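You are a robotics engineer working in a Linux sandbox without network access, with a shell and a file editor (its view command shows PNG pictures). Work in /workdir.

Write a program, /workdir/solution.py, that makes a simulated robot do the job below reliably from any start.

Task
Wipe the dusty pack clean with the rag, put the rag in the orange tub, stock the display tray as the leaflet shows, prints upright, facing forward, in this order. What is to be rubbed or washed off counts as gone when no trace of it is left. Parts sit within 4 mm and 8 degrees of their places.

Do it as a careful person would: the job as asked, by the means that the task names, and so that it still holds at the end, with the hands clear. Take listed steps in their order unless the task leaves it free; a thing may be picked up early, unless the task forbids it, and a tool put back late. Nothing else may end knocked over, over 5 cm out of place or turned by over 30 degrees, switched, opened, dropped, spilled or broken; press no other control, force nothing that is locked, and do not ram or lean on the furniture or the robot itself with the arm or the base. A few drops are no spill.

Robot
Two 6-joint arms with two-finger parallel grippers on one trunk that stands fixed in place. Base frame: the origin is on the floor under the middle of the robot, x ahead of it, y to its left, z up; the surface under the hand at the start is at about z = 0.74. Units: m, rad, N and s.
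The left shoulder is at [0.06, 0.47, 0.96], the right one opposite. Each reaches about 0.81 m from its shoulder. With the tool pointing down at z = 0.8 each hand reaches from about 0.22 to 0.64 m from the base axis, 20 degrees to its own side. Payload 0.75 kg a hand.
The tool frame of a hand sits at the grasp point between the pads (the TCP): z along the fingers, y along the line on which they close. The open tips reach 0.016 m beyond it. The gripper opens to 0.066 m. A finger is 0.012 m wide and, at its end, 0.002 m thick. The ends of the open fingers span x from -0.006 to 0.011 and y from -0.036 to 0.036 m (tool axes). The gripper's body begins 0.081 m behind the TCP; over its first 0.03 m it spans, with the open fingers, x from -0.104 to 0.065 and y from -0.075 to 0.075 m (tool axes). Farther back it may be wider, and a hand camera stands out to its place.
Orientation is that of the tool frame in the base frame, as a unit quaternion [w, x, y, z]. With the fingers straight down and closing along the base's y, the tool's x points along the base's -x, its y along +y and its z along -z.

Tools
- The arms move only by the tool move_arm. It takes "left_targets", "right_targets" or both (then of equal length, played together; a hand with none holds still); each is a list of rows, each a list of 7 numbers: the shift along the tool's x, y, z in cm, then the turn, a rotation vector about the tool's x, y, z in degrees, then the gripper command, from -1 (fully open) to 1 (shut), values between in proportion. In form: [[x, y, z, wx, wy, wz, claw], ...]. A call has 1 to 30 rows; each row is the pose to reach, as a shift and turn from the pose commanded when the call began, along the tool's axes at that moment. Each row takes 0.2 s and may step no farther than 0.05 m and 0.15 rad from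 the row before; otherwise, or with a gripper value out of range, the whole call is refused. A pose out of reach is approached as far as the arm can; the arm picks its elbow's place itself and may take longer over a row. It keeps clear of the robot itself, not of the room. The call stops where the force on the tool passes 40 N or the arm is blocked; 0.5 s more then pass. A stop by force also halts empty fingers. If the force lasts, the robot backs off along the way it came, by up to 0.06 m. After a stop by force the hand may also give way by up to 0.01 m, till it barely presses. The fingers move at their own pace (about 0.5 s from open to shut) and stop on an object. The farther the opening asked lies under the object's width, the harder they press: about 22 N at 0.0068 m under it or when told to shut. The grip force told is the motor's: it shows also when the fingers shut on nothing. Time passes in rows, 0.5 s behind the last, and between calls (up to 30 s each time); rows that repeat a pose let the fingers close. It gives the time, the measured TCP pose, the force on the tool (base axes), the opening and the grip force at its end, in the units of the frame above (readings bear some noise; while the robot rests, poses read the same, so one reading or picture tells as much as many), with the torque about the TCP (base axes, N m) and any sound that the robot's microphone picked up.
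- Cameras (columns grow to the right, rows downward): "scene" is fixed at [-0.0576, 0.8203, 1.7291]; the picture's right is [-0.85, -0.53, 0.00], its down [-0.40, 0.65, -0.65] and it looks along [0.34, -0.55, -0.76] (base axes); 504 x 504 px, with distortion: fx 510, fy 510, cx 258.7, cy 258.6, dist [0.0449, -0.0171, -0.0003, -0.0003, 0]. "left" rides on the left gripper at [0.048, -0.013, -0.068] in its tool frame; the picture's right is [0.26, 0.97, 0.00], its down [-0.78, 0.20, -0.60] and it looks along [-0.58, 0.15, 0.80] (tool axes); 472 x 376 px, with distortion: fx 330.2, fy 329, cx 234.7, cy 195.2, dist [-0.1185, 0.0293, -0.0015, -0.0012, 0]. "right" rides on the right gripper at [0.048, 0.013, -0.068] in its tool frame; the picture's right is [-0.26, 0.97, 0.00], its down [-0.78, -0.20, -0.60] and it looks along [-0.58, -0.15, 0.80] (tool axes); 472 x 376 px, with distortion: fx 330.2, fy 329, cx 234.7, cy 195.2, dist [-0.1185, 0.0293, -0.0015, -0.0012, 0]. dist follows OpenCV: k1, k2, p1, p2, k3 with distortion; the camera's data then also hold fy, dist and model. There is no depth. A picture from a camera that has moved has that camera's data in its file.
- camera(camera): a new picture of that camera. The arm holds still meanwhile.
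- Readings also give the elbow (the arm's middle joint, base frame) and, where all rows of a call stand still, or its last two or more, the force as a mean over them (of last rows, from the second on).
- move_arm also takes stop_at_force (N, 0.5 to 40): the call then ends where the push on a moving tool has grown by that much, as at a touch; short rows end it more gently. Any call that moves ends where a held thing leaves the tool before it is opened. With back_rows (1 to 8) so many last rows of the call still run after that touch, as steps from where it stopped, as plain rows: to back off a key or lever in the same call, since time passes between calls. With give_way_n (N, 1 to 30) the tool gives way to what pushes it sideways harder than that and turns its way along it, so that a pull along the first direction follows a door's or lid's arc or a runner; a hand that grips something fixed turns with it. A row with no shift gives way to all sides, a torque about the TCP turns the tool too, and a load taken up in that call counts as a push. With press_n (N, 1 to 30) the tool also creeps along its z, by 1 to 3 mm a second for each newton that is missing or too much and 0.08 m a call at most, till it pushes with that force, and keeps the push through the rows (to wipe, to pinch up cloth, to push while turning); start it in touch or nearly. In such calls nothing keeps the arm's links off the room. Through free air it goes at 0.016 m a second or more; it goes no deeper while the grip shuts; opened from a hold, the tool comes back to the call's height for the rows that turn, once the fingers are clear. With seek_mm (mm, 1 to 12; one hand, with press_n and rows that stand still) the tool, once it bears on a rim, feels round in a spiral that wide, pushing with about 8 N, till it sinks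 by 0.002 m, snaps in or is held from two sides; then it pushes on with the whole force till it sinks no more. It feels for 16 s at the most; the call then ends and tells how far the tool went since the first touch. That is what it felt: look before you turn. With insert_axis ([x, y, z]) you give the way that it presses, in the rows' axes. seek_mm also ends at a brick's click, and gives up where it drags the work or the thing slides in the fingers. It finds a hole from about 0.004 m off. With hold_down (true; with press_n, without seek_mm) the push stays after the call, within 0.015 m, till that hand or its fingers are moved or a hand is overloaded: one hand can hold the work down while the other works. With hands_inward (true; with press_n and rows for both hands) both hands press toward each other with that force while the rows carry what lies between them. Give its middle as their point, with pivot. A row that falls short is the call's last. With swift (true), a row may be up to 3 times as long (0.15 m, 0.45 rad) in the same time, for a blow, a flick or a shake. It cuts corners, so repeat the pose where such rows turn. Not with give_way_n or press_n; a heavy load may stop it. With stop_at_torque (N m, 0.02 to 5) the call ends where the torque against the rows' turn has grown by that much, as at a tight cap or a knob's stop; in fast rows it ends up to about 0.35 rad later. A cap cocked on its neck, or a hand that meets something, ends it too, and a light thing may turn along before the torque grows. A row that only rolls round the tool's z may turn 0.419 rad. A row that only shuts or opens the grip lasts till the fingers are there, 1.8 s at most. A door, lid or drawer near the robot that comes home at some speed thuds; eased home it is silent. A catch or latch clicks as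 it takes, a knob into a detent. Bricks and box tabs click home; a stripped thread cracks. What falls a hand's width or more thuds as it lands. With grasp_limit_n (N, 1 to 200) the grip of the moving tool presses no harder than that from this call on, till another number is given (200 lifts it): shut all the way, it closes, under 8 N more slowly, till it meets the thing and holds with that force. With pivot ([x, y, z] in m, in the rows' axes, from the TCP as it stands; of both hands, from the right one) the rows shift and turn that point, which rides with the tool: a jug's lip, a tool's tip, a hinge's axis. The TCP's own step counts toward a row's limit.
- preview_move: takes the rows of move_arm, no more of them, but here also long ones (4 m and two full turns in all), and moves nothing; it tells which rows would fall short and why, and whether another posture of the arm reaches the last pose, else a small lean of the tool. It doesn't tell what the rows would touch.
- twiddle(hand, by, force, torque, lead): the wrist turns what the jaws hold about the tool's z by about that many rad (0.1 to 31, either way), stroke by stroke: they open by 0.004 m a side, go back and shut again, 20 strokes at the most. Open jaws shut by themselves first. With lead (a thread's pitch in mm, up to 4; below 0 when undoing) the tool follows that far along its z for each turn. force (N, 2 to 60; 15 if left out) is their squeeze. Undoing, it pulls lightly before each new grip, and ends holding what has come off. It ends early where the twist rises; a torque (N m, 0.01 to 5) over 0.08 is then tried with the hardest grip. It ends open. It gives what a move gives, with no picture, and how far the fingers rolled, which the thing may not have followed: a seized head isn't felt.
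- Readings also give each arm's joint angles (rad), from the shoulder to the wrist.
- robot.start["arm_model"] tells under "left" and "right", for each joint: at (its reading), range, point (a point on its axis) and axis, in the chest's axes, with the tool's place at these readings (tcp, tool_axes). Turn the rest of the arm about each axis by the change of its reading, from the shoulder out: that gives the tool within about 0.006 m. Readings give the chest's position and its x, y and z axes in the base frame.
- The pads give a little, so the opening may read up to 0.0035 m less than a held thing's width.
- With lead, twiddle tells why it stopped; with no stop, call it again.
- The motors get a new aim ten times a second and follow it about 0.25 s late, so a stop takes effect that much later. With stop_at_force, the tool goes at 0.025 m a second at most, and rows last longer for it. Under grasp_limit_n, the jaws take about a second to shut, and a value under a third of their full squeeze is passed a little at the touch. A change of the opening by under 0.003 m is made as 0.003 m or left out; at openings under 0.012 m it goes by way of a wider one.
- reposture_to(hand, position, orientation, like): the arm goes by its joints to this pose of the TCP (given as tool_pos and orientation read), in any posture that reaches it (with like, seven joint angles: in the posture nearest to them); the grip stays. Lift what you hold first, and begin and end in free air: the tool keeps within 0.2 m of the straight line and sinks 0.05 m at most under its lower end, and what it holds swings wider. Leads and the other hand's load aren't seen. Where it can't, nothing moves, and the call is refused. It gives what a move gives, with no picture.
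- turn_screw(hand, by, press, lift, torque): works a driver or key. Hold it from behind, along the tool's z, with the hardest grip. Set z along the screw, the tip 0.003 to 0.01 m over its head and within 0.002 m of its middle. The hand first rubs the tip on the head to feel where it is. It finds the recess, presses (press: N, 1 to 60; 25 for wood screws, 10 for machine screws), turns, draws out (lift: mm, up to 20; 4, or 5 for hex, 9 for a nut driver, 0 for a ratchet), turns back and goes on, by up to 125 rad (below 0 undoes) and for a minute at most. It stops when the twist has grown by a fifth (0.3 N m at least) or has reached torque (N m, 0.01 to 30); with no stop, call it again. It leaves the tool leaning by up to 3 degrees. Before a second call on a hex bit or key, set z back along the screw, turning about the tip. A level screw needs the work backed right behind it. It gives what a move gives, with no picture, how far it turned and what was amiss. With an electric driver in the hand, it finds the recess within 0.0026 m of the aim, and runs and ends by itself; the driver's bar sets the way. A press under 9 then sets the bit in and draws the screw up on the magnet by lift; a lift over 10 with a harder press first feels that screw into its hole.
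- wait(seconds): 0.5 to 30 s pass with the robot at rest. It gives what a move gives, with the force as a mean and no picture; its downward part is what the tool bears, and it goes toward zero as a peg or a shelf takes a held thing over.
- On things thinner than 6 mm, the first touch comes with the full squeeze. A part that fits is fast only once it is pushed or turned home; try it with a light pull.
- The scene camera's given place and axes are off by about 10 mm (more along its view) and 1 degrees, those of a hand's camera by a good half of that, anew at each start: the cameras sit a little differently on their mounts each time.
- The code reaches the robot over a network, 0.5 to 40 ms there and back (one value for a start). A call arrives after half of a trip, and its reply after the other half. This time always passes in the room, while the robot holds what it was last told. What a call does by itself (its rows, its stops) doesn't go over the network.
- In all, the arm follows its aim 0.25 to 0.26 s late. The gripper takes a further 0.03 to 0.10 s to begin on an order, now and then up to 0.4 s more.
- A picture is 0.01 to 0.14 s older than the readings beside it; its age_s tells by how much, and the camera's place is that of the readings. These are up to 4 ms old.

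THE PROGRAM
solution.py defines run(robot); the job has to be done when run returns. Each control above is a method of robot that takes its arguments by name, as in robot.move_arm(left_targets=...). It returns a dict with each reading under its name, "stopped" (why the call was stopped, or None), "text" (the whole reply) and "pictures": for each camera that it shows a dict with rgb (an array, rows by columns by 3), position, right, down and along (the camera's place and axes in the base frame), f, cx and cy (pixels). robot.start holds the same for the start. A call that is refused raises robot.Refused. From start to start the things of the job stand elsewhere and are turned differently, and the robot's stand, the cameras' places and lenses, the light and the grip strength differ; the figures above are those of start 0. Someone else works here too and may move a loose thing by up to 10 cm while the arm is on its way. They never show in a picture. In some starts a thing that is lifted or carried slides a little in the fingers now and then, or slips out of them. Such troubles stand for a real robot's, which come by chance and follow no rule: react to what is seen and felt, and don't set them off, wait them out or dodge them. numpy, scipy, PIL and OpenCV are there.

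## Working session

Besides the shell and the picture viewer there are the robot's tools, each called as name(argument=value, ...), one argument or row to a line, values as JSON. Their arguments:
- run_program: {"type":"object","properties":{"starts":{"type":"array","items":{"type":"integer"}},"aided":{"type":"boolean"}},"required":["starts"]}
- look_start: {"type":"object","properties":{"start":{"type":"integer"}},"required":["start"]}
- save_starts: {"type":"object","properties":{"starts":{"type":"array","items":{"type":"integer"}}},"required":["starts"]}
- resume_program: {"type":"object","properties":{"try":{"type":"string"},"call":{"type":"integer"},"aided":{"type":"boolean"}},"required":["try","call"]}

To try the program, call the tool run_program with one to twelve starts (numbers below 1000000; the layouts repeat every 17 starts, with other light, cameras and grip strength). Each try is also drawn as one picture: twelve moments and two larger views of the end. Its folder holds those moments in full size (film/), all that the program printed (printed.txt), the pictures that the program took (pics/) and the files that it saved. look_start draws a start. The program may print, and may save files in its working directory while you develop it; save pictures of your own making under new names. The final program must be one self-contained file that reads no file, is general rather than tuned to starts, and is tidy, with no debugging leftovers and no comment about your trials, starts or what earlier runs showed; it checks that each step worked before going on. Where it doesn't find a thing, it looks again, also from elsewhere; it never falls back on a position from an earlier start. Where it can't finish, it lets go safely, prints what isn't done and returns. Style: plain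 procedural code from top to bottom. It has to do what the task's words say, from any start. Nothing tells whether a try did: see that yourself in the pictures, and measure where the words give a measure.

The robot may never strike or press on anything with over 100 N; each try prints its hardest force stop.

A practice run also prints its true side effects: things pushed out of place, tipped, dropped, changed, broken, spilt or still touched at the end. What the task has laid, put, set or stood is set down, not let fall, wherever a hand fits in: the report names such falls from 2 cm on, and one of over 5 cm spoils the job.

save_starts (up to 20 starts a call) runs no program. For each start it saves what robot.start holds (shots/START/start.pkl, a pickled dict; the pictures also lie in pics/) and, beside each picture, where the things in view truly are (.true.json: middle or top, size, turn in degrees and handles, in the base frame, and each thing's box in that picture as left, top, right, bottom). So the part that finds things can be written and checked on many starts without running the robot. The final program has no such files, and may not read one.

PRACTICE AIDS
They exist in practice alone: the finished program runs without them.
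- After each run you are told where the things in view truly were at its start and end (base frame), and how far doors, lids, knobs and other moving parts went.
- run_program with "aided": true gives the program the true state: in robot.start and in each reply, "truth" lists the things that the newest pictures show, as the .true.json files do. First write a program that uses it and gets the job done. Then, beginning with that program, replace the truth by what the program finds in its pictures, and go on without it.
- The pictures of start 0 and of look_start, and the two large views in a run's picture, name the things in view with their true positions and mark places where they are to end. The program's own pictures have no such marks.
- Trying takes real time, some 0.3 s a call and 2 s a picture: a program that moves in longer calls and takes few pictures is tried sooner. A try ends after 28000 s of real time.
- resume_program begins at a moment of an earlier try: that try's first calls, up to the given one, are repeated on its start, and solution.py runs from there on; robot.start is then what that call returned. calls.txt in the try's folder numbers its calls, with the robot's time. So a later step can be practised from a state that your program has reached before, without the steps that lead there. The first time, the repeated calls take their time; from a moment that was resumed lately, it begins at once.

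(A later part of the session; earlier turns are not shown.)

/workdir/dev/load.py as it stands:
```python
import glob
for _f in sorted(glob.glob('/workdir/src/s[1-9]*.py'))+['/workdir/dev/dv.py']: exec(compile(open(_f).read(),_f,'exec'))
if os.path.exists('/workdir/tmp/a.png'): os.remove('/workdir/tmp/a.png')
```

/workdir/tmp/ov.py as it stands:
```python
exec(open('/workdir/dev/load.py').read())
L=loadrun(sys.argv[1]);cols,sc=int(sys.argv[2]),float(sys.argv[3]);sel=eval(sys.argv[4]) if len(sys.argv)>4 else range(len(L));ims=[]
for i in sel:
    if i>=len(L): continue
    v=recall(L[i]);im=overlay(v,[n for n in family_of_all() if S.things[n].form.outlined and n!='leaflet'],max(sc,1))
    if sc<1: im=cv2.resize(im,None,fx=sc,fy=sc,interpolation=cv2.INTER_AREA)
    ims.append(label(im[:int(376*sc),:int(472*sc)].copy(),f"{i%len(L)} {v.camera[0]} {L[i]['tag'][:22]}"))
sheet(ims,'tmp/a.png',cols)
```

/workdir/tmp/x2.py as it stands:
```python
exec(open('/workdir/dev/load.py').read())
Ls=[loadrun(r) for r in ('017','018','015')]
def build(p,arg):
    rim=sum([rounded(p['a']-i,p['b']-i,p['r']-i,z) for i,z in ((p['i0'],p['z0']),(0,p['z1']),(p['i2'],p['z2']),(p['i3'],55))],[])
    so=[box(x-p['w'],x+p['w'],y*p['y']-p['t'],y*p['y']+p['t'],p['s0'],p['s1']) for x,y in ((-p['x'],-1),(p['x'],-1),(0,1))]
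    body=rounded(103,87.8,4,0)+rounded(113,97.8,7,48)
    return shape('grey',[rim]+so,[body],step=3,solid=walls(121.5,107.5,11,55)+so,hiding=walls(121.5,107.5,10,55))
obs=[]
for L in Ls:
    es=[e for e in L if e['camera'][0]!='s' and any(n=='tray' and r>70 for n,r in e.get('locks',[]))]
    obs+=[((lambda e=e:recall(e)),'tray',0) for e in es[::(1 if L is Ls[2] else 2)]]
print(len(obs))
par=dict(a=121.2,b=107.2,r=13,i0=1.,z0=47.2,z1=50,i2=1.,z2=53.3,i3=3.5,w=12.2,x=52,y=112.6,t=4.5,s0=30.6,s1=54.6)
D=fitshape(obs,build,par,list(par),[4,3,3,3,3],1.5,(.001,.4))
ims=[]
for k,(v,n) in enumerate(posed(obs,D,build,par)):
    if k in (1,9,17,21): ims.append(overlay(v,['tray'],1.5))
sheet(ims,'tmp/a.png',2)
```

```bash
cd /workdir && cat src/s6_grip.py
```

```text
# ---------------------------------------------------------------- ways to take hold

TIP = np.array([0.0035, 0, 0.016])
REACH = 0.594
LANES = {"purple": -0.052, "blue": 0.052}


def grasp(point, lean=0, pitch=0, flip=0):
    """A tool pose, in a thing's frame, with the fingertips at that point and closing along its y.

    The hand leans so many degrees to the thing's right, and pitches so many to its front."""
    return pose(point) @ rx(pitch * DEG) @ ry(lean * DEG) @ DOWN @ rz(flip * np.pi) @ pose(-TIP)


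def rack_grasps():
    """Across two neighbouring fins."""
    return [(abs(lean) / 50 + abs(pitch + 4) / 25, grasp((0, y, 0.039), lean, pitch, flip))
            for y in (-0.016, 0.02) for lean in range(-50, 51, 10) for pitch in (4, -4, -14) for flip in (0, 1)]


def pack_grasps(hand):
    """By the upper corner on the hand's own side, which leaves the other corner to the other hand."""
    side = -SIDE[hand]
    return [(abs(lean - 35) / 30 + (pitch / 16) ** 2, grasp((0.016 * side, 0, 0.032), lean * side, pitch, flip))
            for lean in (25, 35, 45, 55, 62) for pitch in (0, 8, 15, 22) for flip in (0, 1)]


def card_grasps(name):
    top = CARDS[name][-1] / 1000
    aside = 0.03 * (name == "sign")
    return [(abs(lean) / 50, grasp((aside * np.sin(lean * DEG), 0, top - 0.018), lean, 0, flip))
            for lean in range(-30, 61, 10) for flip in (0, 1)]


def any_pinches(name):
    """By the faces of a pack or a card, from all round."""
    if name in PACKS:
        spots = [(x, z, np.arctan2(2 * x, z)) for x, z in grid((-0.016, 0, 0.016), (-0.032, 0, 0.032)) if x or z]
    else:
        half, bottom, top = np.array(CARDS[name][1:]) / 1000
        spots = [(0, top - 0.018, 0), (0, min(0.6 * bottom, 0.025), np.pi)]
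        spots += [(side * (half - 0.016), (bottom + top) / 2, side * np.pi / 2) for side in (-1, 1)]
    return [(abs(lean) / 40 + (pitch / 16) ** 2, shift(x, 0, z) @ ry(outward) @ grasp((0, 0, 0), lean, pitch, flip))
            for x, z, outward in spots for lean in (-40, -20, 0, 20, 40) for flip in (0, 1)
            for pitch in ((0, -12, 12, -22, 22) if name in PACKS else (0,))]


def edge_grasps(name):
    """Across the plate or the stem of a lying card, from its front or its back."""
    half, bottom, top = np.array(CARDS[name][1:]) / 1000
    level = (bottom + top) / 2
    spots = [(1.0, side * 0.68 * half, level, 0) for side in (-1, 1)]
    spots += [(0.3 - z, 0, z, 90) for z in (0.085, 0.06, 0.035, 0.012)] if name == "sign" else [
        (0, 0, level, 90), (0.5, 0, 0.011, 90)]
    return [(cost + abs(lean) / 8, shift(x, 0, z) @ ry(turned * DEG) @ grasp((0, 0, 0), lean, pitch, flip))
            for cost, x, z, turned in spots for pitch in (-90, 90) for lean in (0, -12, 12) for flip in (0, 1)]


def thickness(name, G):
    """How thick a flat thing is between the fingertips of that grasp."""
    point, across = apply(G, TIP) * (1, 0, 1), G[:3, 1]
    return 0.2 - sum(first_hits(S.things[name].form.solid, point + 0.1 * way, -way[None])[0] for way in (across, -across))


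def rim_grasps():
    """On the tray's rim, along its flaring wall and away from its sockets."""
    sides = ((0.098, (0,)), (0.112, (-0.07, 0, 0.07)), (0.098, (-0.07, 0.07)), (0.112, (-0.07, 0, 0.07)))
    places = [rz(k * np.pi / 2) @ shift(x, -reach) for k, (reach, spots) in enumerate(sides) for x in spots]
    return [(abs(lean) / 50 + norm(place[:2, 3]) * 10, place @ grasp((0, 0, 0.034), lean, 13, flip))
            for place in places for lean in (-30, -15, 0, 15, 30, 45) for flip in (0, 1)]


def fin_grasps():
    """Across the two front fins of the carton's left lane."""
    return [(abs(lean) / 100 + abs(pitch + 4) / 25 + abs(x) * 10, grasp((x, -0.052, 0.039), lean, pitch, flip))
            for x in (-0.06, -0.075) for lean in range(-65, -30, 10) for pitch in (4, -4, -14) for flip in (0, 1)]


def burden(hand, poses):
    """The worst strain over tool poses; infinite if one is out of reach."""
    worst = 0
    for M in poses:
        q = angles_for(hand, M)
        if q is None:
            return np.inf
        worst = max(worst, strain(q))
    return worst


def room(hand, poses, opening, around):
    points = hand_points(hand, opening, False)
    return min(clearance(hand, angles_for(hand, M), points, around, 0.008) for M in poses)


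def ranked(hand, grasps, places, opening, skip=()):
    """The grasps that serve at all these poses of a thing, the best first."""
    around = obstacles(hand, skip, False)
    options = [(cost + burden(hand, [M @ G for M in places]), G) for cost, G in grasps]
    for cost, G in sorted(options, key=lambda option: option[0]):
        if cost < np.inf and room(hand, [M @ G for M in places], opening, around) > 0.008:
            yield G


def choose(hand, name, grasps, places, opening, skip=()):
    for G in ranked(hand, grasps, places, opening, [name, *skip]):
        return G
    raise Trouble(f"the {hand} hand has no way to hold the {name}")


# ---------------------------------------------------------------- taking, watching and letting go

def root_of(name):
    parent = S.things[name].parent
    return name if parent is None else root_of(parent)


def confirm(view, name):
    """Fit a thing at rest; break off where the view shows that a standing one has been moved."""
    if name not in STANDING:
        return lock_on(view, name, [name], 20) > 0
    loosen(name, flat(0.0005, 0.3))
    least = STANDING[name][4] / 2
    if lock_on(view, name, members(name), least) or (name == "tray" and lock_on(view, name, [name], least)):
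        return True
    count, share = agreement(view, members(name))
    if count >= least and relock(view, name, 0.008, 3):
        return True
    if count >= least and share < 0.3:
        raise Moved(name)
    return False


def refit(view, name, pivot, least=30):
    """Fit a thing that may have slid or turned about a point, in the plane of the pads."""
    if lock_on(view, name, [name], least):
        return True
    turns = [pose(pivot) @ rx(tilt) @ ry(angle) @ pose(-pivot) for tilt, angle in grid(steps_to(16, 8), steps_to(39, 3)) * DEG]
    slides = grid(steps_to(0.014, 0.0028), [0], steps_to(0.02, 0.0028))
    memory = remember()
    for D in best_matches(view, name, [name], turns, slides, 0.0017)[:5]:
        thing = S.things[name]
        enter(name, thing.parent, where(name, thing.parent) @ D, spread_of((0.004, 0.003, 0.004), (5, 4, 5)))
        if lock_on(view, name, [name], least, [10, 10, 7, 7, 5, 5, 3, 3, 3]):
            return True
        restore(memory)
    return False


def pinch_point(name, hand):
    return apply(where(hand, name), TIP)


def loosen_about(name, point, distance, degrees):
    A, at = adjoint(pose(point)), S.things[name].at
    S.P[at, at] += A @ np.diag(spread_of(distance, degrees) ** 2) @ A.T


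def unsettle(name, hand, distance, degrees):
    """A held thing may have shifted and turned about the fingertips."""
    loosen_about(name, pinch_point(name, hand), distance, degrees)


def face(hand, M, point, flatter=0):
    """Turn the hand's camera to a point in the frame M, from its front and the hand's own side.

    Goes from one standpoint to the next as long as it is asked to."""
    standpoints = [(35, 32, 0.25), (10, 32, 0.25), (50, 32, 0.25), (20, 42, 0.25), (35, 45, 0.27), (60, 25, 0.25),
                   (50, 45, 0.29), (0, 42, 0.25), (-20, 40, 0.25), (-45, 35, 0.27),
                   (45, 28, 0.33), (25, 28, 0.33), (60, 28, 0.34), (45, 22, 0.42), (30, 22, 0.42)]
    for aside, dip, distance in standpoints:
        if aim_camera(hand, apply(M, point), distance, slant(yaw_of(M) + (90 - SIDE[hand] * aside) * DEG, dip - flatter)):
            yield snap(hand)


def inspect(name, hand, views):
    """Measure, from the next standpoint that serves, how a thing sits in the fingers."""
    for _, view in zip(range(4), views):
        if refit(view, name, pinch_point(name, hand)):
            return view
    raise Trouble(f"the {name} is not seen in the {hand} hand")


def close_on(hand, name, G, force, entry, camera=None):
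    """Move in round a thing and grip it; look and true up at the entry pose, where the fingers pass its edge."""
    glide(hand, [where(name) @ entry])
    if camera:
        confirm(snap(camera), root_of(name))
    settle(hand, where(name) @ entry, TIP, 0.0015, 2)
    glide(hand, [where(name) @ G], 0.04)
    settle(hand, where(name) @ G, TIP, 0.0015, 1)
    return pinch(hand, force)


def seize(name, hand, G, degrees):
    """From now on the thing rides with the fingers, which have centred it between them."""
    across = np.eye(3)[abs(G[:3, 1]).argmax()]
    aside = across * (across @ (pinch_point(name, hand) - apply(G, TIP)))
    enter(name, hand, where(name, hand) @ pose(aside), np.zeros(6))
    unsettle(name, hand, (0.0015, 0.0005, 0.0015), degrees)


def tool_for(name, hand, M):
    """The tool pose that brings the held thing to M."""
    return M @ where(hand, name)


def bring(name, hand, M, point, speed=0.05, within=0.0008, tries=3):
    """Move a held thing straight to M, and true up one of its points."""
    glide(hand, [tool_for(name, hand, M)], speed)
    return settle(hand, tool_for(name, hand, M), apply(where(name, hand), point), within, tries)


def let_go(name, hand, parent, opening, rise):
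    set_grip(hand, opening)
    hand_to(name, parent, spread_of(0.001, 1.5))
    glide(hand, [where(name) @ shift(z=rise) @ where(hand, name)])


# ---------------------------------------------------------------- sliding the tray and the carton within reach

SLIDING = {"tray": ("right", rim_grasps, 0.03), "carton": ("left", fin_grasps, 0.064)}


def gap_round(name, M, around):
    """The least distance of a thing at M from the obstacles."""
    X, least = apply(M, S.things[name].form.skin[::3]), np.inf
    for into, form in around:
        local = apply(into, X)
        local = local[norm(local - form.middle, axis=1) < form.radius + 0.03]
        if len(local):
            least = min(least, (form.solid[..., :3] @ local.T + form.solid[..., 3:]).max(1).min())
    return least


def way_to(name, goal):
    return [between(where(name), goal, share) for share in np.linspace(0, 1, 7)]


def slide(name, goal):
    """Drag a standing thing over the table, then see where it is."""
    hand, grasps, opening = SLIDING[name]
    here, back, around = where(name), shift(z=-0.07), obstacles(hand, arms=False)
    grasps = [(cost, G) for cost, G in grasps() if burden(hand, [here @ G, here @ G @ back, goal @ G @ back]) < np.inf
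              and room(hand, [here @ G, here @ G @ back], opening, around) > 0.008]
    G = choose(hand, name, grasps, way_to(name, goal), opening, family(name))
    travel(hand, here @ G @ back, opening)
    confirm(snap(hand), name)
    width = close_on(hand, name, G, 24, G @ shift(z=-0.032), hand)
    note("slide", name, width, show(G), show(inv(here) @ goal))
    if width > 0.002:
        glide(hand, [M @ G for M in way_to(name, goal)[1:]], 0.03)
    M = where(hand) @ inv(G)
    put(name, *M[:2, 3], yaw_of(M), flat(0.006, 4))
    set_grip(hand, opening)
    glide(hand, [where(hand) @ back])
    park(hand)
    check(name, hand)
    note("slid", show(inv(goal) @ where(name)))


def stretch(hand, M, tools):
    """How far from the shoulder the wrist is at the farthest of these tool poses on a thing at M."""
    return norm(apply(M, np.array(tools)[:, :3] @ (0, 0, -HAND, 1)) - SHOULDER[hand], axis=1).max()


def bring_within_reach(name, tools):
    """Slide and turn a thing as little as will do for the hand to reach these tool poses on it."""
    hand = SLIDING[name][0]
    if stretch(hand, where(name), tools) < REACH:
        return
    check(name, hand)
    here, around, options = where(name), obstacles(hand, family(name), False)[0], []
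    for dx, dy, angle in np.mgrid[-0.07:0.031:0.01, -0.07:0.071:0.01, -51:52:3].reshape(3, -1).T:
        M = shift(dx, dy) @ here @ rz(angle * DEG)
        options.append((max(stretch(hand, M, tools) - REACH + 0.016, 0) * 100 + (np.hypot(dx, dy) / 0.08) ** 2 + (angle / 50) ** 2, M))
    for _, M in sorted(options, key=lambda option: option[0]):
        if all(gap_round(name, step, around) > 0.012 for step in way_to(name, M)[:1:-1]):
            slide(name, M)
            if stretch(hand, where(name), tools) > max(REACH, stretch(hand, M, tools) + 0.01):
                raise Trouble(f"the {name} has not followed")
            return
    raise Trouble(f"there is no room to move the {name}")


def put_back(name):
    """Slide a thing back to where it stood at first, unless it is close to that."""
    def astray():
        d = nudge_of(inv(S.home[name]) @ where(name))
        return norm(d[:3]) > 0.03 or norm(d[3:]) > 20 * DEG

    if astray():
        slide(name, S.home[name])
        if astray():
            raise Trouble(f"the {name} is not back in its place")
```

```bash
cd /workdir && cat src/s4_motion.py
```

```text
# ---------------------------------------------------------------- room for the arms

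def skin(x0, x1, y0, y1, z0, z1, gap=14):
    """Points on a box given in mm."""
    axes = [np.linspace(a, b, int(np.ceil((b - a) / gap)) + 1) for a, b in ((x0, x1), (y0, y1), (z0, z1))]
    grid = np.stack(np.meshgrid(*axes), -1).reshape(-1, 3)
    return grid[((grid == (x0, y0, z0)) | (grid == (x1, y1, z1))).any(1)] / 1000


BODY = {hand: np.vstack([skin(-20, 20, -75, 75, -112, -81), skin(-106, -50, -23, 23, -150, -108),
                         skin(30, 64, -13 * side - 12, -13 * side + 12, -88, -64),
                         skin(-32, 32, -28, 28, -215, -81, 20)]) for hand, side in SIDE.items()}
FINGER = np.array([(x, y, z) for z in (16, 8, 0, -10, -22, -36, -50, -66, -80) for t in [min(16 - z, 80) / 46]
                   for x in (-1.5 - 16 * t, 3.5 - 3 * t, 8.6 + 9.3 * t) for y in (4.3 * t, 1.6 + 20 * t)]) / 1000


def true_tool(hand, q):
    M = chain(hand, q + joint_errors(hand, gravity_torques(hand, q)))[0]
    return where(hand + " base") @ M @ nudge(S.x[S.things[hand].at])


def angles_for(hand, M, near=None):
    """Motor angles that truly bring the tool to M, or None."""
    q = solve(hand, inv(where(hand + " base")) @ M @ inv(nudge(S.x[S.things[hand].at])), near)
    if q is not None:
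        q = q - joint_errors(hand, gravity_torques(hand, q))
        if (q > LOWEST + 0.04).all() and (q < HIGHEST - 0.02).all() and 0.42 < q[2] < 2.85 and q[4] > 0.12:
            return q
    return None


def hand_points(hand, opening, load=True):
    """Points, in the tool's frame, on the hand and on what it holds."""
    points = [BODY[hand]] + [(FINGER + (0, opening / 2, 0)) * (1, side, 1) for side in (-1, 1)]
    for name in family(hand) if load else []:
        if name not in fingers(hand):
            points.append(apply(where(name, hand), S.things[name].form.skin))
    return np.vstack(points)


def obstacles(hand, skip=(), arms=True):
    """What stands in this hand's way: the things it does not hold, and the other arm."""
    things = [(inv(where(name)), S.things[name].form) for name in family_of_all()
              if name not in (*skip, *fingers(OTHER[hand])) and not rides_with(name, hand)]
    return things, arm_points(OTHER[hand], S.q[OTHER[hand]], S.opening[OTHER[hand]]) if arms else None


def arm_points(hand, q, opening):
    """Points on a hand, and points along the middle of its arm's links."""
    joints = chain(hand, q)[1]
    return (apply(true_tool(hand, q), hand_points(hand, opening, False)),
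            np.vstack([np.linspace(joints[0], joints[2], 9), np.linspace(joints[2], joints[4], 11)]))


def clearance(hand, q, points, around, close=0.0):
    """The least distance of the hand and forearm from the table and the obstacles.

    The ends of the fingers may come closer than the rest by that much."""
    things, other = around
    joints = chain(hand, q)[1]
    X = np.vstack([apply(true_tool(hand, q), points), np.linspace(joints[2], joints[4], 11)])
    thick = np.r_[-close * (points[:, 2] > -0.04), np.full(11, 0.04)]
    least = min((X[:, 2] - thick).min() - S.floor, cdist(X[:-11], np.linspace(joints[0], joints[2], 7)).min() - 0.05)
    for into, form in things:
        local = apply(into, X)
        near = norm(local - form.middle, axis=1) - thick < form.radius + min(least, 0.04)
        if near.any():
            gaps = (form.solid[..., :3] @ local[near].T + form.solid[..., 3:]).max(1).min(0)
            least = min(least, (gaps - thick[near]).min())
    if other:
        least = min(least, (cdist(X, other[1]).min(1) - thick).min() - 0.04)
        if norm(X.mean(0) - other[0].mean(0)) < 0.5:
            least = min(least, (cdist(X, other[0]).min(1) - thick).min() - 0.003)
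    return least


# ---------------------------------------------------------------- moving

SAG = np.array([0, 2.7, 3, 14, 11, 0]) / 1000
FRICTION = np.array([5, 3, 2.5, 2.3, 1.8, 5]) / 1000
LOADED_FRICTION = np.array([0, 1.2, 1.3, 0, 0, 0]) / 1000


def aim_for(hand, q):
    """The angles to command so that the soft joints come to rest at q."""
    load = gravity_torques(hand, q)
    return q - SAG * load + S.heading[hand] * (FRICTION + LOADED_FRICTION * abs(load)) + S.trim[hand]


def take_control(hand):
    """Command the pose the hand is in, so that the command is known."""
    S.goal[hand], S.heading[hand], S.trim[hand] = S.q[hand].copy(), np.zeros(6), np.zeros(6)
    aim = aim_for(hand, S.q[hand])
    S.aim[hand] = chain(hand, aim)[0]
    try:
        note_reply(S.robot.reposture_to(hand=hand, position=S.aim[hand][:3, 3].tolist(),
                                        orientation=to_quaternion(S.aim[hand]), like=np.insert(aim, 2, 0).tolist()))
        S.adrift.discard(hand)
    except S.robot.Refused:
        S.adrift.add(hand)


def send(hand, aims, grips=None, **options):
    """Play tool poses as rows, cut to the size and number that a call takes."""
    rows, last = [], S.aim[hand]
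    for aim, opening in zip(aims, grips or [S.grip[hand]] * len(aims)):
        d = nudge_of(inv(last) @ aim)
        count = int(max(norm(d[:3]) / 0.048, norm(d[3:]) / 0.14)) + 1
        rows += [(last @ nudge(d * (k + 1) / count), opening) for k in range(count)]
        last = aim
    while rows:
        targets = []
        while rows and len(targets) < 30:
            d = nudge_of(inv(S.aim[hand]) @ rows[0][0])
            if norm(d[3:]) > 2.8:
                break
            last, S.grip[hand] = rows.pop(0)
            targets.append([*(d[:3] * 100).tolist(), *(d[3:] / DEG).tolist(), 1 - S.grip[hand] / 0.033])
        reply = S.robot.move_arm(**{hand + "_targets": targets}, **options)
        S.aim[hand] = last
        note_reply(reply)
        if reply["stopped"] or "out of reach" in reply["text"]:
            take_control(hand)
            if "left the tool" in reply["text"]:
                raise Dropped(hand)
            raise Trouble(f"the {hand} arm stopped: {reply['stopped'] or 'out of reach'}")
    if hand in S.adrift:
        take_control(hand)


def follow(hand, path, opening=None):
    """Run through motor angles, one set a row."""
    aims = []
    for q in path:
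        step = q - S.goal[hand]
        S.heading[hand] = np.clip(S.heading[hand] + step / 0.0015, -1, 1)
        S.trim[hand] *= np.exp(-abs(step).sum() / 0.3)
        S.goal[hand] = q
        aims.append(chain(hand, aim_for(hand, q))[0])
    send(hand, aims, None if opening is None else [opening] * len(aims))


def set_grip(hand, opening):
    send(hand, [S.aim[hand]] * 2, [opening] * 2)


def pinch(hand, force):
    """Shut the fingers with at most that force; gives the opening they stop at."""
    S.wide[hand] = S.grip[hand]
    send(hand, [S.aim[hand]] * 2, [0] * 2, grasp_limit_n=force)
    return S.opening[hand]


def line(hand, goal, speed, start=None):
    """Motor angles along a straight line of the tool, or None where it leaves the reach."""
    q = S.goal[hand] if start is None else start
    A = true_tool(hand, q)
    d = nudge_of(inv(A) @ goal)
    count = int(max(norm(d[:3]), 0.25 * norm(d[3:])) / (0.2 * speed)) + 1
    path = [q]
    for k in range(count):
        M = A @ nudge(d * (k + 1) / count)
        inward = unit(SHOULDER[hand] - apply(M, (0, 0, -HAND)))
        for short in (0, 0.001, 0.002, 0.004, 0.007):
            q = angles_for(hand, pose(short * inward) @ M, path[-1])
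            if q is not None:
                break
        if q is None or abs(q - path[-1]).max() > 0.5:
            return None
        path.append(q)
    return path[1:]


def glide(hand, goals, speed=0.06, opening=None):
    """Move the tool in straight lines through true poses."""
    path = [S.goal[hand]]
    for goal in goals:
        part = line(hand, goal, speed, path[-1])
        if part is None:
            raise Trouble(f"the {hand} arm cannot reach that far")
        path += part
    follow(hand, path[1:], opening)


def settle(hand, goal, point=(0, 0, 0), within=0.0012, tries=4):
    """Correct the joints until a point that rides with the tool is where the goal puts it."""
    for k in range(tries + 1):
        miss = norm(apply(where(hand), point) - apply(goal, point))
        q = angles_for(hand, goal, S.goal[hand])
        if miss < within or k == tries or q is None:
            return miss
        error = q - S.q[hand]
        reverse = (error * S.heading[hand] < 0) & (abs(error) > 0.002)
        S.heading[hand] = np.where(reverse, np.sign(error), S.heading[hand])
        S.trim[hand] += np.clip(np.where(reverse, 0.3, 0.7) * (S.goal[hand] - S.q[hand]), -0.015, 0.015)
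        S.goal[hand] = q
        send(hand, [chain(hand, aim_for(hand, q))[0]])


def swing(corners):
    """Motor angles along straight lines in joint space, gentle at the ends of each."""
    path = []
    for a, b in zip(corners, corners[1:]):
        count = int(max(abs(b - a)[:3].max() / 0.055, abs(b - a)[3:].sum() / 0.12)) + 1
        path += [a + (b - a) * (k + 1) / count for k in range(count)]
    return path


def route(hand, q, opening=None, margin=0.02, detours=0):
    """A clear way to these motor angles: straight, over the things, or by one of so many random detours."""
    start = S.goal[hand]
    points = hand_points(hand, max(S.opening[hand], opening or 0))
    around = obstacles(hand)
    ends = [clearance(hand, end, points, around) - 0.002 for end in (start, q)]
    up, fold = np.array([0, -1, 0, 0, 1, 0]), np.array([0, -1, 0.8, 0, 0.2, 0])
    rises = [up * 0, up * 0.1, up * 0.2, fold * 0.3, up * 0.35, fold * 0.3 + up * 0.2, up * 0.5, fold * 0.6 + up * 0.3]
    swerves = RANDOM.normal(size=(detours, 2, 6)) * np.linspace(0.1, 0.5, detours)[:, None, None] + fold * 0.15
    for rise in rises + list(swerves):
        lifted = np.clip(np.array([start, q]) + rise, LOWEST + (0.1, 0.1, 0.45, 0.1, 2, 0.1), HIGHEST - 0.1)
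        path = swing([start, *lifted, q] if rise.any() else [start, q])
        for step in path:
            need = min(margin, ends[0] + 0.04 * abs(step - start).max(), ends[1] + 0.04 * abs(step - q).max())
            if clearance(hand, step, points, around) < need:
                break
        else:
            return path
    return None


def travel(hand, M, opening=None):
    q = angles_for(hand, M)
    for margin, detours in ((0.02, 0), (0.012, 0), (0.015, 150), (0.005, 150)) if q is not None else ():
        path = route(hand, q, opening, margin, detours)
        if path:
            return follow(hand, path, opening)
    raise Trouble(f"no clear way for the {hand} arm")


def resting(hand):
    return shift(0.33, 0.47 * SIDE[hand], 1.06) @ DOWN


def park(hand):
    if abs(where(hand) - resting(hand)).max() > 0.05:
        travel(hand, resting(hand))


def withdraw(hand):
    """Open an empty hand and take it out from among the things."""
    if S.grip[hand] == 0:
        set_grip(hand, S.wide[hand])
    if clearance(hand, S.goal[hand], hand_points(hand, S.opening[hand]), obstacles(hand)) < 0.02:
        follow(hand, line(hand, where(hand) @ shift(z=-0.05), 0.06) or line(hand, shift(z=0.04) @ where(hand), 0.06) or [])
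    park(hand)


def slant(azimuth, dip):
    """The direction with that bearing, that many degrees below the level."""
    return np.array([np.cos(azimuth) * np.cos(dip * DEG), np.sin(azimuth) * np.cos(dip * DEG), -np.sin(dip * DEG)])


def strain(q):
    """How awkward a posture is."""
    return (4 * max(0.9 - q[2], 0) + 2 * max(0.5 - q[4], 0) + 2 * max(q[4] - 1.9, 0)
            + max(abs(q[3]) - 1.0, 0) + 2 * max(abs(q[5]) - 2.4, 0))


def aim_camera(hand, target, distance, direction, opening=0.066):
    """Bring the hand's camera to see the target along that direction, clear of the fingers."""
    C = where(hand + " camera", hand)
    sight = C[:3, :3] @ unit(np.array([0, -0.2 if opening > 0.05 else -0.33, 1]))
    axis = np.cross(sight, direction)
    level = turn(unit(axis) * np.arctan2(norm(axis), sight @ direction))
    choices = []
    for roll in np.arange(0, 360, 15) * DEG:
        R = turn(direction * roll) @ level
        q = angles_for(hand, pose(target - distance * direction - R @ C[:3, 3], R))
        if q is not None:
            choices.append((strain(q) + 0.25 * abs(q - S.goal[hand]).sum() + 2 * R[2, 2], tuple(q)))
    points, around = hand_points(hand, opening), obstacles(hand)
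    for _, q in sorted(choices)[:8]:
        if clearance(hand, np.array(q), points, around) > 0.025:
            path = route(hand, np.array(q), opening)
            if path:
                follow(hand, path + path[-1:], opening if opening > 0.05 else None)
                return True
    return False
```

```bash
cd /workdir && ls runs/024_start41 && sed -n 1,200p runs/024_start41/notes.txt | cut -c1-170 | tail -45; cat runs/024_start41/printed.txt | cut -c1-200 | head -30; cat dev/x2.py; cat dev/full.py
```

```text
calls.txt
film
film.png
log.pkl
notes.txt
pics
printed.txt
solution.py
[386s r366 n75 c214] located pack 4 [586.9 115.4 813.4  10.2  41.  -97.9] | op 65.9 64.3
[402s r381 n77 c222] picked up pack 4 left [-28.8  -5.2   8.8 -21.1 108.5  14.8] 19.4 | op 23.1 64.3
[420s r402 n78 c227] shown pack 4 [-2.  -0.2 -4.2  3.  -1.4 10.5] | op 18.3 64.3
[432s r414 n78 c232] taken over [  29.8   -1.2   40.8    3.9 -134.7   -9.4] | op 18.6 19.2
[460s r446 n82 c248] pack down [ 1.7 -0.9  5.6 -0.   0.1  0.5] | op 65.7 18.9
[463s r449 n83 c251] rests pack 4 [(85, np.float64(0.9294117647058824))] [ 1.2 -0.7 -0.3  0.5 -0.  -0.3] | op 65.7 25.9
[491s r473 n85 c262] pack gripped pack 1 [ -28.    -4.2   42.3 -151.4    9.3  -47.7] | op 21.3 65.9
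[493s r476 n85 c263] release pack 1 6 | op 18.6 65.9
[494s r478 n85 c264] !! stock_pack: Dropped: left | op 25.6 65.9
[494s r478 n85 c264] forget pack 1 [643.3 230.6 859.5 -12.5  12.3 -88.9] | op 25.6 65.9
[524s r510 n88 c273] likeliest pack 1 9.4 [634.4 231.5 801.2 -14.6  12.3 -90.1] | op 65.7 65.9
[544s r527 n90 c278] located pack 1 [635.6 234.1 801.6 -12.3  12.3 -91.8] | op 65.7 65.9
[566s r546 n92 c288] pack gripped pack 1 [ -28.    -4.2   42.3 -151.4    9.3  -47.7] | op 22.1 65.9
[587s r568 n93 c293] shown pack 1 [-1.5  2.9 -7.1 10.3  4.4 -3.8] | op 18.2 65.9
[600s r582 n93 c299] taken over [  28.    -1.5   43.     3.2 -144.7  -10.1] | op 18.1 18.6
[625s r610 n97 c314] pack down [ 1.4 -1.8  3.   0.2 -0.   0.3] | op 65.9 17.6
[628s r614 n98 c317] rests pack 1 [(84, np.float64(0.9404761904761905))] [ 0.8 -1.6 -0.5  0.5 -0.1 -0.2] | op 65.9 25.8
[658s r642 n101 c330] slide carton 51.0 [-66.3 -50.9  54.1  -1.6 144.9  -5.1] [ -8.9 -11.    0.    0.    0.   45. ] | op 51.0 25.8
[679s r667 n102 c337] slid [-4.1  0.1  0.   0.   0.   0.4] | op 63.6 25.8
[700s r686 n104 c346] pack gripped pack 2 [-22.3   0.   47.1   0.  145.    0. ] | op 17.6 65.7
[702s r689 n104 c347] release pack 2 9 | op 17.6 65.7
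[704s r690 n104 c348] !! stock_pack: Dropped: left | op 25.8 65.7
[704s r690 n104 c348] forget pack 2 [638.8 265.  879.3 -10.3   4.5 -51. ] | op 25.8 65.7
[736s r723 n107 c358] likeliest pack 2 9.1 [627.9 253.8 801.6 -16.6   6.8 -49.7] | op 65.7 65.7
[753s r739 n109 c362] located pack 2 [627.1 254.4 802.  -15.6   7.6 -50.2] | op 65.7 65.7
[774s r757 n111 c371] pack gripped pack 2 [-22.3   0.   47.1   0.  145.    0. ] | op 18.1 65.7
[777s r760 n111 c373] !! stock_pack: Dropped: left | op 0.0 65.7
[777s r760 n111 c373] forget pack 2 [639.7 263.3 872.7 -11.7   5.7 -50.3] | op 0.0 65.7
[810s r796 n114 c384] likeliest pack 2 14.7 [633.  254.8 814.   -9.5  37.2 -56.2] | op 65.9 65.7
[828s r811 n116 c388] located pack 2 [634.9 255.1 812.   -7.5  38.5 -55.5] | op 65.9 65.7
[839s r820 n118 c393] !! stock_pack: Moved: carton | op 27.0 65.7
[839s r820 n118 c393] forget carton [637.1 197.9 740.    0.    0.  -50.5] | op 27.0 65.7
[864s r843 n121 c403] picked up pack 2 left [-28.8  -3.4  41.7  -3.1 114.5  13.9] 18.4 | op 18.8 65.7
[881s r862 n122 c407] shown pack 2 [-3.   0.1 -2.6  1.5  1.7  3. ] | op 18.3 65.7
[895s r875 n122 c413] taken over [  28.     0.    43.1    0.  -145.     0. ] | op 18.2 17.5
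[920s r905 n126 c429] pack down [ 2.5 -0.5  9.   0.   0.   0.6] | op 65.9 17.5
[923s r908 n126 c430] !! stock_pack: Trouble: pack 2 does not go down | op 65.9 17.5
[943s r936 n131 c446] pack down [ 2.4 -0.8  7.9  0.3  0.2  0.5] | op 65.9 17.5
[945s r939 n131 c447] !! stock_pack: Trouble: pack 2 does not go down | op 65.9 17.5
[964s r964 n135 c460] pack down [ 2.5 -0.7  7.8  0.1  0.1  0.6] | op 65.9 17.5
[966s r967 n135 c461] !! stock_pack: Trouble: pack 2 does not go down | op 65.9 17.5
[982s r984 n135 c465] forget pack 2 [ 320.2 -114.4  786.7  -23.5   57.1 -124. ] | op 65.9 39.5
[991s r992 n135 c468] !! Not done: stock purple pack 3, stock purple pack 4, stock blue pack 1, stock blue pack 2, stock blue pack 3, put the carton back, stock blue pack
[991s r993 n135 c469] final pa3.7(+3-1+2/0/73) ra1.0 pa2.9(+2-1+2/0/73) pa? pa? ti? ra1.0 pa? pa? pa? pa? ti? si? | op 65.9 39.5
[991s r993 n135 c469] end cpu 119 | op 65.9 39.5
n32 set_rack: Moved: purple rack
n37 set_rack: Dropped: right
n63 stock_pack: Dropped: left
n70 stock_pack: Dropped: left
n85 stock_pack: Dropped: left
n104 stock_pack: Dropped: left
n111 stock_pack: Dropped: left
n118 stock_pack: Moved: carton
n126 stock_pack: Trouble: pack 2 does not go down
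n131 stock_pack: Trouble: pack 2 does not go down
n135 stock_pack: Trouble: pack 2 does not go down
n135 Not done: stock purple pack 3, stock purple pack 4, stock blue pack 1, stock blue pack 2, stock blue pack 3, put the carton back, stock blue pack 4, plug in the sign, put the tray back, plug in t
pa3.7(+3-1+2/0/73) ra1.0 pa2.9(+2-1+2/0/73) pa? pa? ti? ra1.0 pa? pa? pa? pa? ti? si?

# dev experiment: open the fingers early in some lifts, and let the program recover
import random
random.seed(NO)
LEFT=[None];DONE=set()
_seize=seize
def seize(name,hand,G,deg):
    first=S.things[name].parent not in SIDE and name not in DONE
    _seize(name,hand,G,deg)
    if first and random.random()<(.5 if name in PACKS else .9 if name in CARDS else .4): LEFT[0]=random.randint(4,10);DONE.add(name)
_follow=follow
def follow(hand,path,opening=None):
    if LEFT[0] is not None and held(hand):
        n=min(LEFT[0],len(path));LEFT[0]=None
        _follow(hand,path[:n],opening);note('release',held(hand)[0],n)
        try: set_grip(hand,S.wide[hand])
        except Trouble: pass
        raise Dropped(hand)
    _follow(hand,path,opening)

_run=run
NO=int(os.getcwd().split('start')[-1]) if 'start' in os.getcwd() else 5000
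class Done(Exception): pass
if NO<1000:
    def wipe(): pass
    def put_rag_away(): pass
elif NO<2000:
    def draw_tray_near():
        note('idle');S.robot.wait(seconds=10);note('idle');S.robot.wait(seconds=10);note('idle')
        for a,d in ((25,25),(5,30)):
            M=where(DUSTY)
            if aim_camera('right',apply(M,(0,0,.012)),.15,slant(yaw_of(M)+(90+a)*DEG,d)): confirm(snap('right'),'carton')
        raise Done
def final_truth():
    T=[t for c in ('scene',) for t in S.robot.camera(camera=c).get('truth',[])]
    P=lambda t:pose(t.get('centre',t.get('top')))@rz(t['yaw']*DEG)
    tr=[t for t in T if t['name']=='display tray']
    if not tr: return
    I=inv(P(tr[0])@shift(z=-.0272));out=[]
    seats=[shift(x,0,.003)@slot(k) for x in LANES.values() for k in range(4)]+[shift(x,0,.0302) for x in LANES.values()]+[shift(x/1000,y/1000,.0345+(.075 if n=='sign' else .03)) for n,(x,y) in SOCKETS.items()]
    for t in T:
        if any(w in t['name'] for w in('pack','rack','sign','price')):
            M=I@P(t);d=min((M[:3,3]-s[:3,3] for s in seats),key=norm)*1000;out.append(f"{t['name'].split()[-1][:2]}{norm(d):.1f}"+(f"({d[0]:+.0f}{d[1]:+.0f}{d[2]:+.0f}/{yaw_of(M)/DEG:.0f}/{t['tilt']})" if norm(d)>2.5 else '') if norm(d)<30 else t['name'].split()[-1][:2]+'?')
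    _print(*out);note('final',*out)
def run(robot):
    try: _run(Counted(robot))
    except Done: pass
    except Exception as e:
        import traceback;note('crash',traceback.format_exc());print('CRASH',repr(e),[f.name for f in traceback.extract_tb(e.__traceback__)][2:])
    finally: final_truth();note('end',f'cpu {time.process_time():.0f}');dump()
```

```bash
cd /workdir && python tmp/ov.py 024_start41 4 0.8 "[123,124,125,126,130,131,134,135]" && ls runs/024_start41/film
```

```text
00_0s.png
01_27s.png
02_62s.png
03_100s.png
04_150s.png
05_216s.png
06_342s.png
07_493s.png
08_653s.png
09_771s.png
10_915s.png
11_991s.png
```

View /workdir/tmp/a.png

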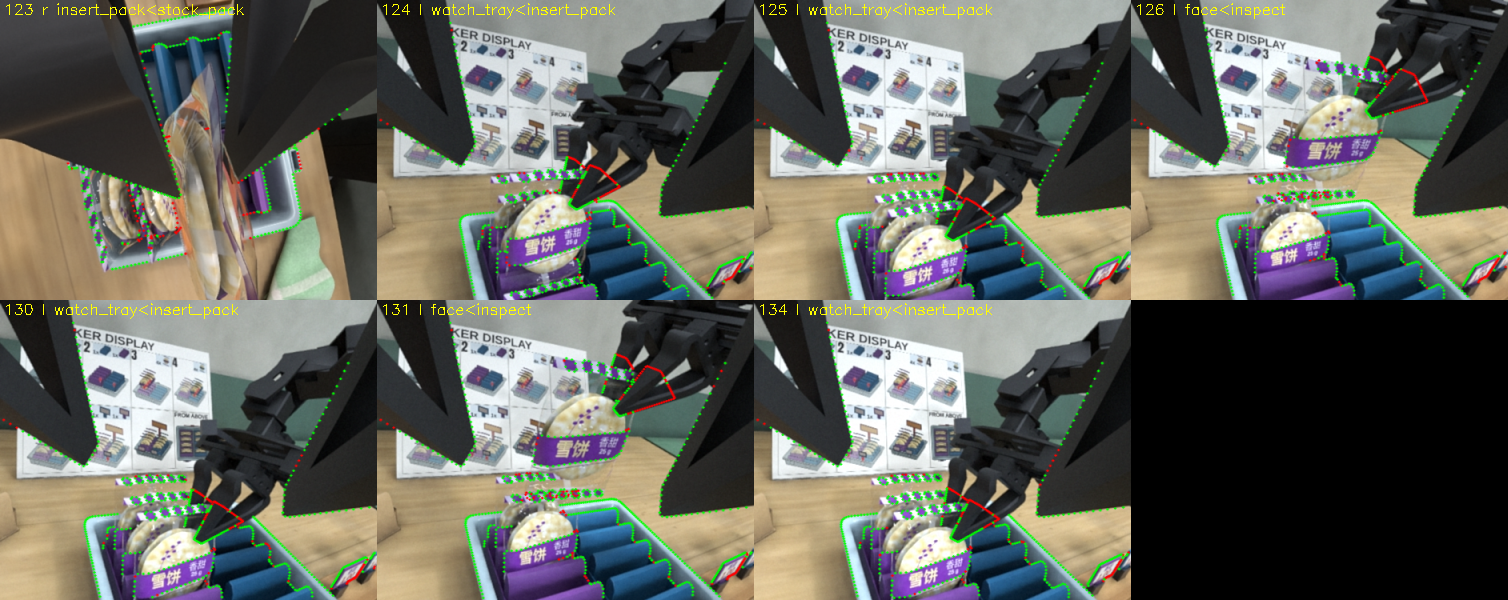

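```bash
cd /workdir && for r in runs/023_* runs/024_*; do echo $r $(grep -h "pack down" $r/notes.txt | sed 's/.*pack down \[//; s/\].*//' | awk '{printf "(%s %s %s) ", $1,$2,$3}'); done
```

```text
runs/023_start34 (-1.1 -0.7 1.4) (-1.7 -0.6 2.9) (-0.7 -0.4 2.2) (-0.5 -0.2 0.9) (0.4 -0.8 0.1) (-0.9 -0.6 1.4) (-1.2 -0.3 1.4) (-0.3 -0.8 -0.3)
runs/023_start38 (-0.4 -1.1 0.2) (-0.1 -0.2 0.5) (-0.1 -0.5 1.) (-0.2 -0.6 0.4) (1.2 -0.1 0.5) (0.6 -0.5 -0.1) (-0.1 -0.3 -0.1) (0.4 -0.6 0.3)
runs/023_start39 (-0.3 -1.2 0.7) (-0.3 -1.1 0.4) (-0.5 -0.9 -0.1) (-0.1 -0.3 0.6) (-0.1 -1.3 0.3) (-0.5 -1.1 0.3) (-0.5 -0.8 0.8) (-0.1 -0.9 -0.3)
runs/023_start41
runs/023_start42 (-0.4 -2.2 1.) (-1.1 -1.2 0.5) (-0. 0. 0.1) (-0.2 0.2 1.) (0.2 -0.3 1.7) (0.2 -0.2 0.1) (-0.1 -0.5 0.7) (0.2 -0.2 0.5)
runs/023_start43 (-0.4 -2.3 1.7) (0.4 -1.7 0.3) (1. -2.2 0.1) (1.3 -1.5 0.7) (0.7 -0.7 -0.1) (0.1 -1.6 0.2) (-0.8 -1.7 0.4) (-0.2 -1.1 0.4)
runs/023_start45 (-0.1 -1.6 0.5) (-0. -0.7 0.4) (-0.2 -0.4 1.5) (0.1 -0.8 -0.1) (-0.3 -0.9 -0.2) (-0.4 -1.2 -0.1) (0.5 -0.4 -0.2) (0.7 -0.8 -0.3)
runs/023_start47 (-0.3 -0.3 0.3) (0.7 0.4 0.6) (-0.7 -0. 1.2) (-0.4 -0.1 1.2) (-0. -0.3 1.1) (0.3 -0.7 0.6) (-0.2 0. 0.8) (-8.2 -0.3 7.9) (-0.2 0.1 0.2)
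runs/023_start49 (0.6 -0.7 1.6) (-0.8 -0.8 1.5) (-1.3 -1.2 0.) (0.2 -0.4 1.3) (1. -0.7 0.5) (0.2 -0.3 0.7) (0.9 -0.7 1.) (0.6 -0.4 1.1)
runs/023_start50 (-1.4 -2.2 1.1) (0.2 -1.4 0.) (-0.2 -1.3 1.1) (-0.9 -0.9 1.) (0.1 -0.8 1.3) (-0.8 -1.4 1.6) (-0.3 -1.3 0.8) (-0. -1.3 1.6)
runs/024_start35 (-0.5 -1.2 0.1) (-0.7 -0.4 0.5) (0.2 -1.1 -0.) (-0.1 -0.7 0.1) (1.4 -1.1 0.2) (1.4 -0.4 -0.5) (0.7 -0.5 -0.1) (1.3 -0.7 0.2)
runs/024_start36 (0.3 -2.3 2.1) (-0.5 -2.2 1.6) (0.7 -1.8 0.6) (0.7 -2.1 0.6) (1. -1.8 1.4) (0.6 -1.9 3.2) (0. -1.2 2.4) (1.7 -2.2 3.4)
runs/024_start41 (1.7 -0.9 5.6) (1.4 -1.8 3.) (2.5 -0.5 9.) (2.4 -0.8 7.9) (2.5 -0.7 7.8)
runs/024_start42 (-1.1 -1.3 0.6) (-0.7 -0.9 0.2) (-0.2 -0.5 0.7) (-0.6 -0.7 1.1) (-0.7 -0.9 1.7) (0. -0.5 0.6) (-0.5 -0.4 1.) (-0.4 -0.7 1.)
runs/024_start46 (-1.6 -0.7 1.3) (-1.5 -0.4 1.7) (-1.3 -0.8 -0.) (0.3 -0.2 4.2) (0.2 -0.1 4.2) (0.9 0.1 4.5) (0.1 -0.4 2.4) (-0.2 -0.1 4.1)
runs/024_start56 (-0.8 -0.9 0.5) (-0.6 -0.7 0.9) (-0.5 -0.5 0.2)
runs/024_start60 (1. -0.8 -0.1) (1.1 -1.9 -0.4) (0.6 -0.9 -0.2) (1.2 -1.3 -0.8) (0.4 0.5 0.1)
runs/024_start62 (-1.7 -1.7 4.4) (-0.7 -0.7 3.) (1. -0.3 1.9) (0.3 -0.3 3.1) (0.2 -0.8 3.5) (-0.3 -0.6 3.) (-0.3 -0.8 4.7) (1.3 -0.7 1.1)
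```

```bash
cd /workdir && grep -n "n9[4-9] \|n1[01][0-9] " runs/024_start56/notes.txt | cut -c1-150; python tmp/ov.py 024_start56 4 0.8 "[103,104,105,106,107,108,109,110]"
```

```text
37:[626s r633 n95 c323] pack down [-0.5 -0.5  0.2 -0.1  0.1  0.4] | op 65.5 17.7
38:[629s r637 n96 c326] rests pack 2 [(82, np.float64(0.9146341463414634))] [-0.9 -0.9 -0.5  0.5 -0.2  0.1] | op 65.5 25.7
39:[656s r660 n98 c337] pack gripped pack 7 [ -29.8   -2.3   40.5 -153.3    8.4  -63.5] | op 20.3 65.8
40:[657s r662 n98 c338] release pack 7 5 | op 18.7 65.8
41:[658s r663 n98 c339] !! stock_pack: Dropped: left | op 25.7 65.8
42:[658s r663 n98 c339] forget pack 7 [680.2 245.3 838.2 -13.1   9.4 -68.8] | op 25.7 65.8
43:[690s r702 n101 c349] likeliest pack 7 7.5 [670.1 247.9 801.3 -17.9   7.1 -68.3] | op 65.8 65.8
44:[707s r718 n103 c353] located pack 7 [668.8 250.5 802.5 -16.7   9.6 -67.7] | op 65.8 65.8
45:[721s r729 n105 c358] !! stock_pack: Moved: carton | op 25.7 65.8
46:[721s r729 n105 c358] forget carton [597.6 263.8 740.    0.    0.  -69. ] | op 25.7 65.8
47:[742s r749 n108 c366] !! stock_pack: Moved: carton | op 27.0 65.8
48:[742s r749 n108 c366] forget carton [597.7 264.2 740.    0.    0.  -68.9] | op 27.0 65.8
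49:[764s r769 n111 c374] !! stock_pack: Moved: carton | op 27.0 65.8
50:[764s r769 n111 c374] forget carton [597.4 264.  740.    0.    0.  -68.9] | op 27.0 65.8
51:[785s r790 n114 c382] !! stock_pack: Moved: carton | op 27.0 65.8
52:[785s r790 n114 c382] forget carton [597.1 264.2 740.    0.    0.  -68.9] | op 27.0 65.8
53:[807s r811 n117 c390] !! stock_pack: Moved: carton | op 27.3 65.8
54:[807s r811 n117 c390] forget carton [597.2 264.1 740.    0.    0.  -68.8] | op 27.3 65.8
55:[813s r816 n117 c391] !! Not done: stock purple pack 4, stock blue pack 1, stock blue pack 2, stock blue pack 3, put the carton back, stock blue pa
56:[813s r816 n117 c392] final pa2.2 ra2.4 pa2.6(-1+1+2/1/73) pa2.4 pa? ti? ra0.7 pa? pa? pa? pa? ti? si? | op 27.3 65.8
57:[813s r816 n117 c392] end cpu 95 | op 27.3 65.8
```

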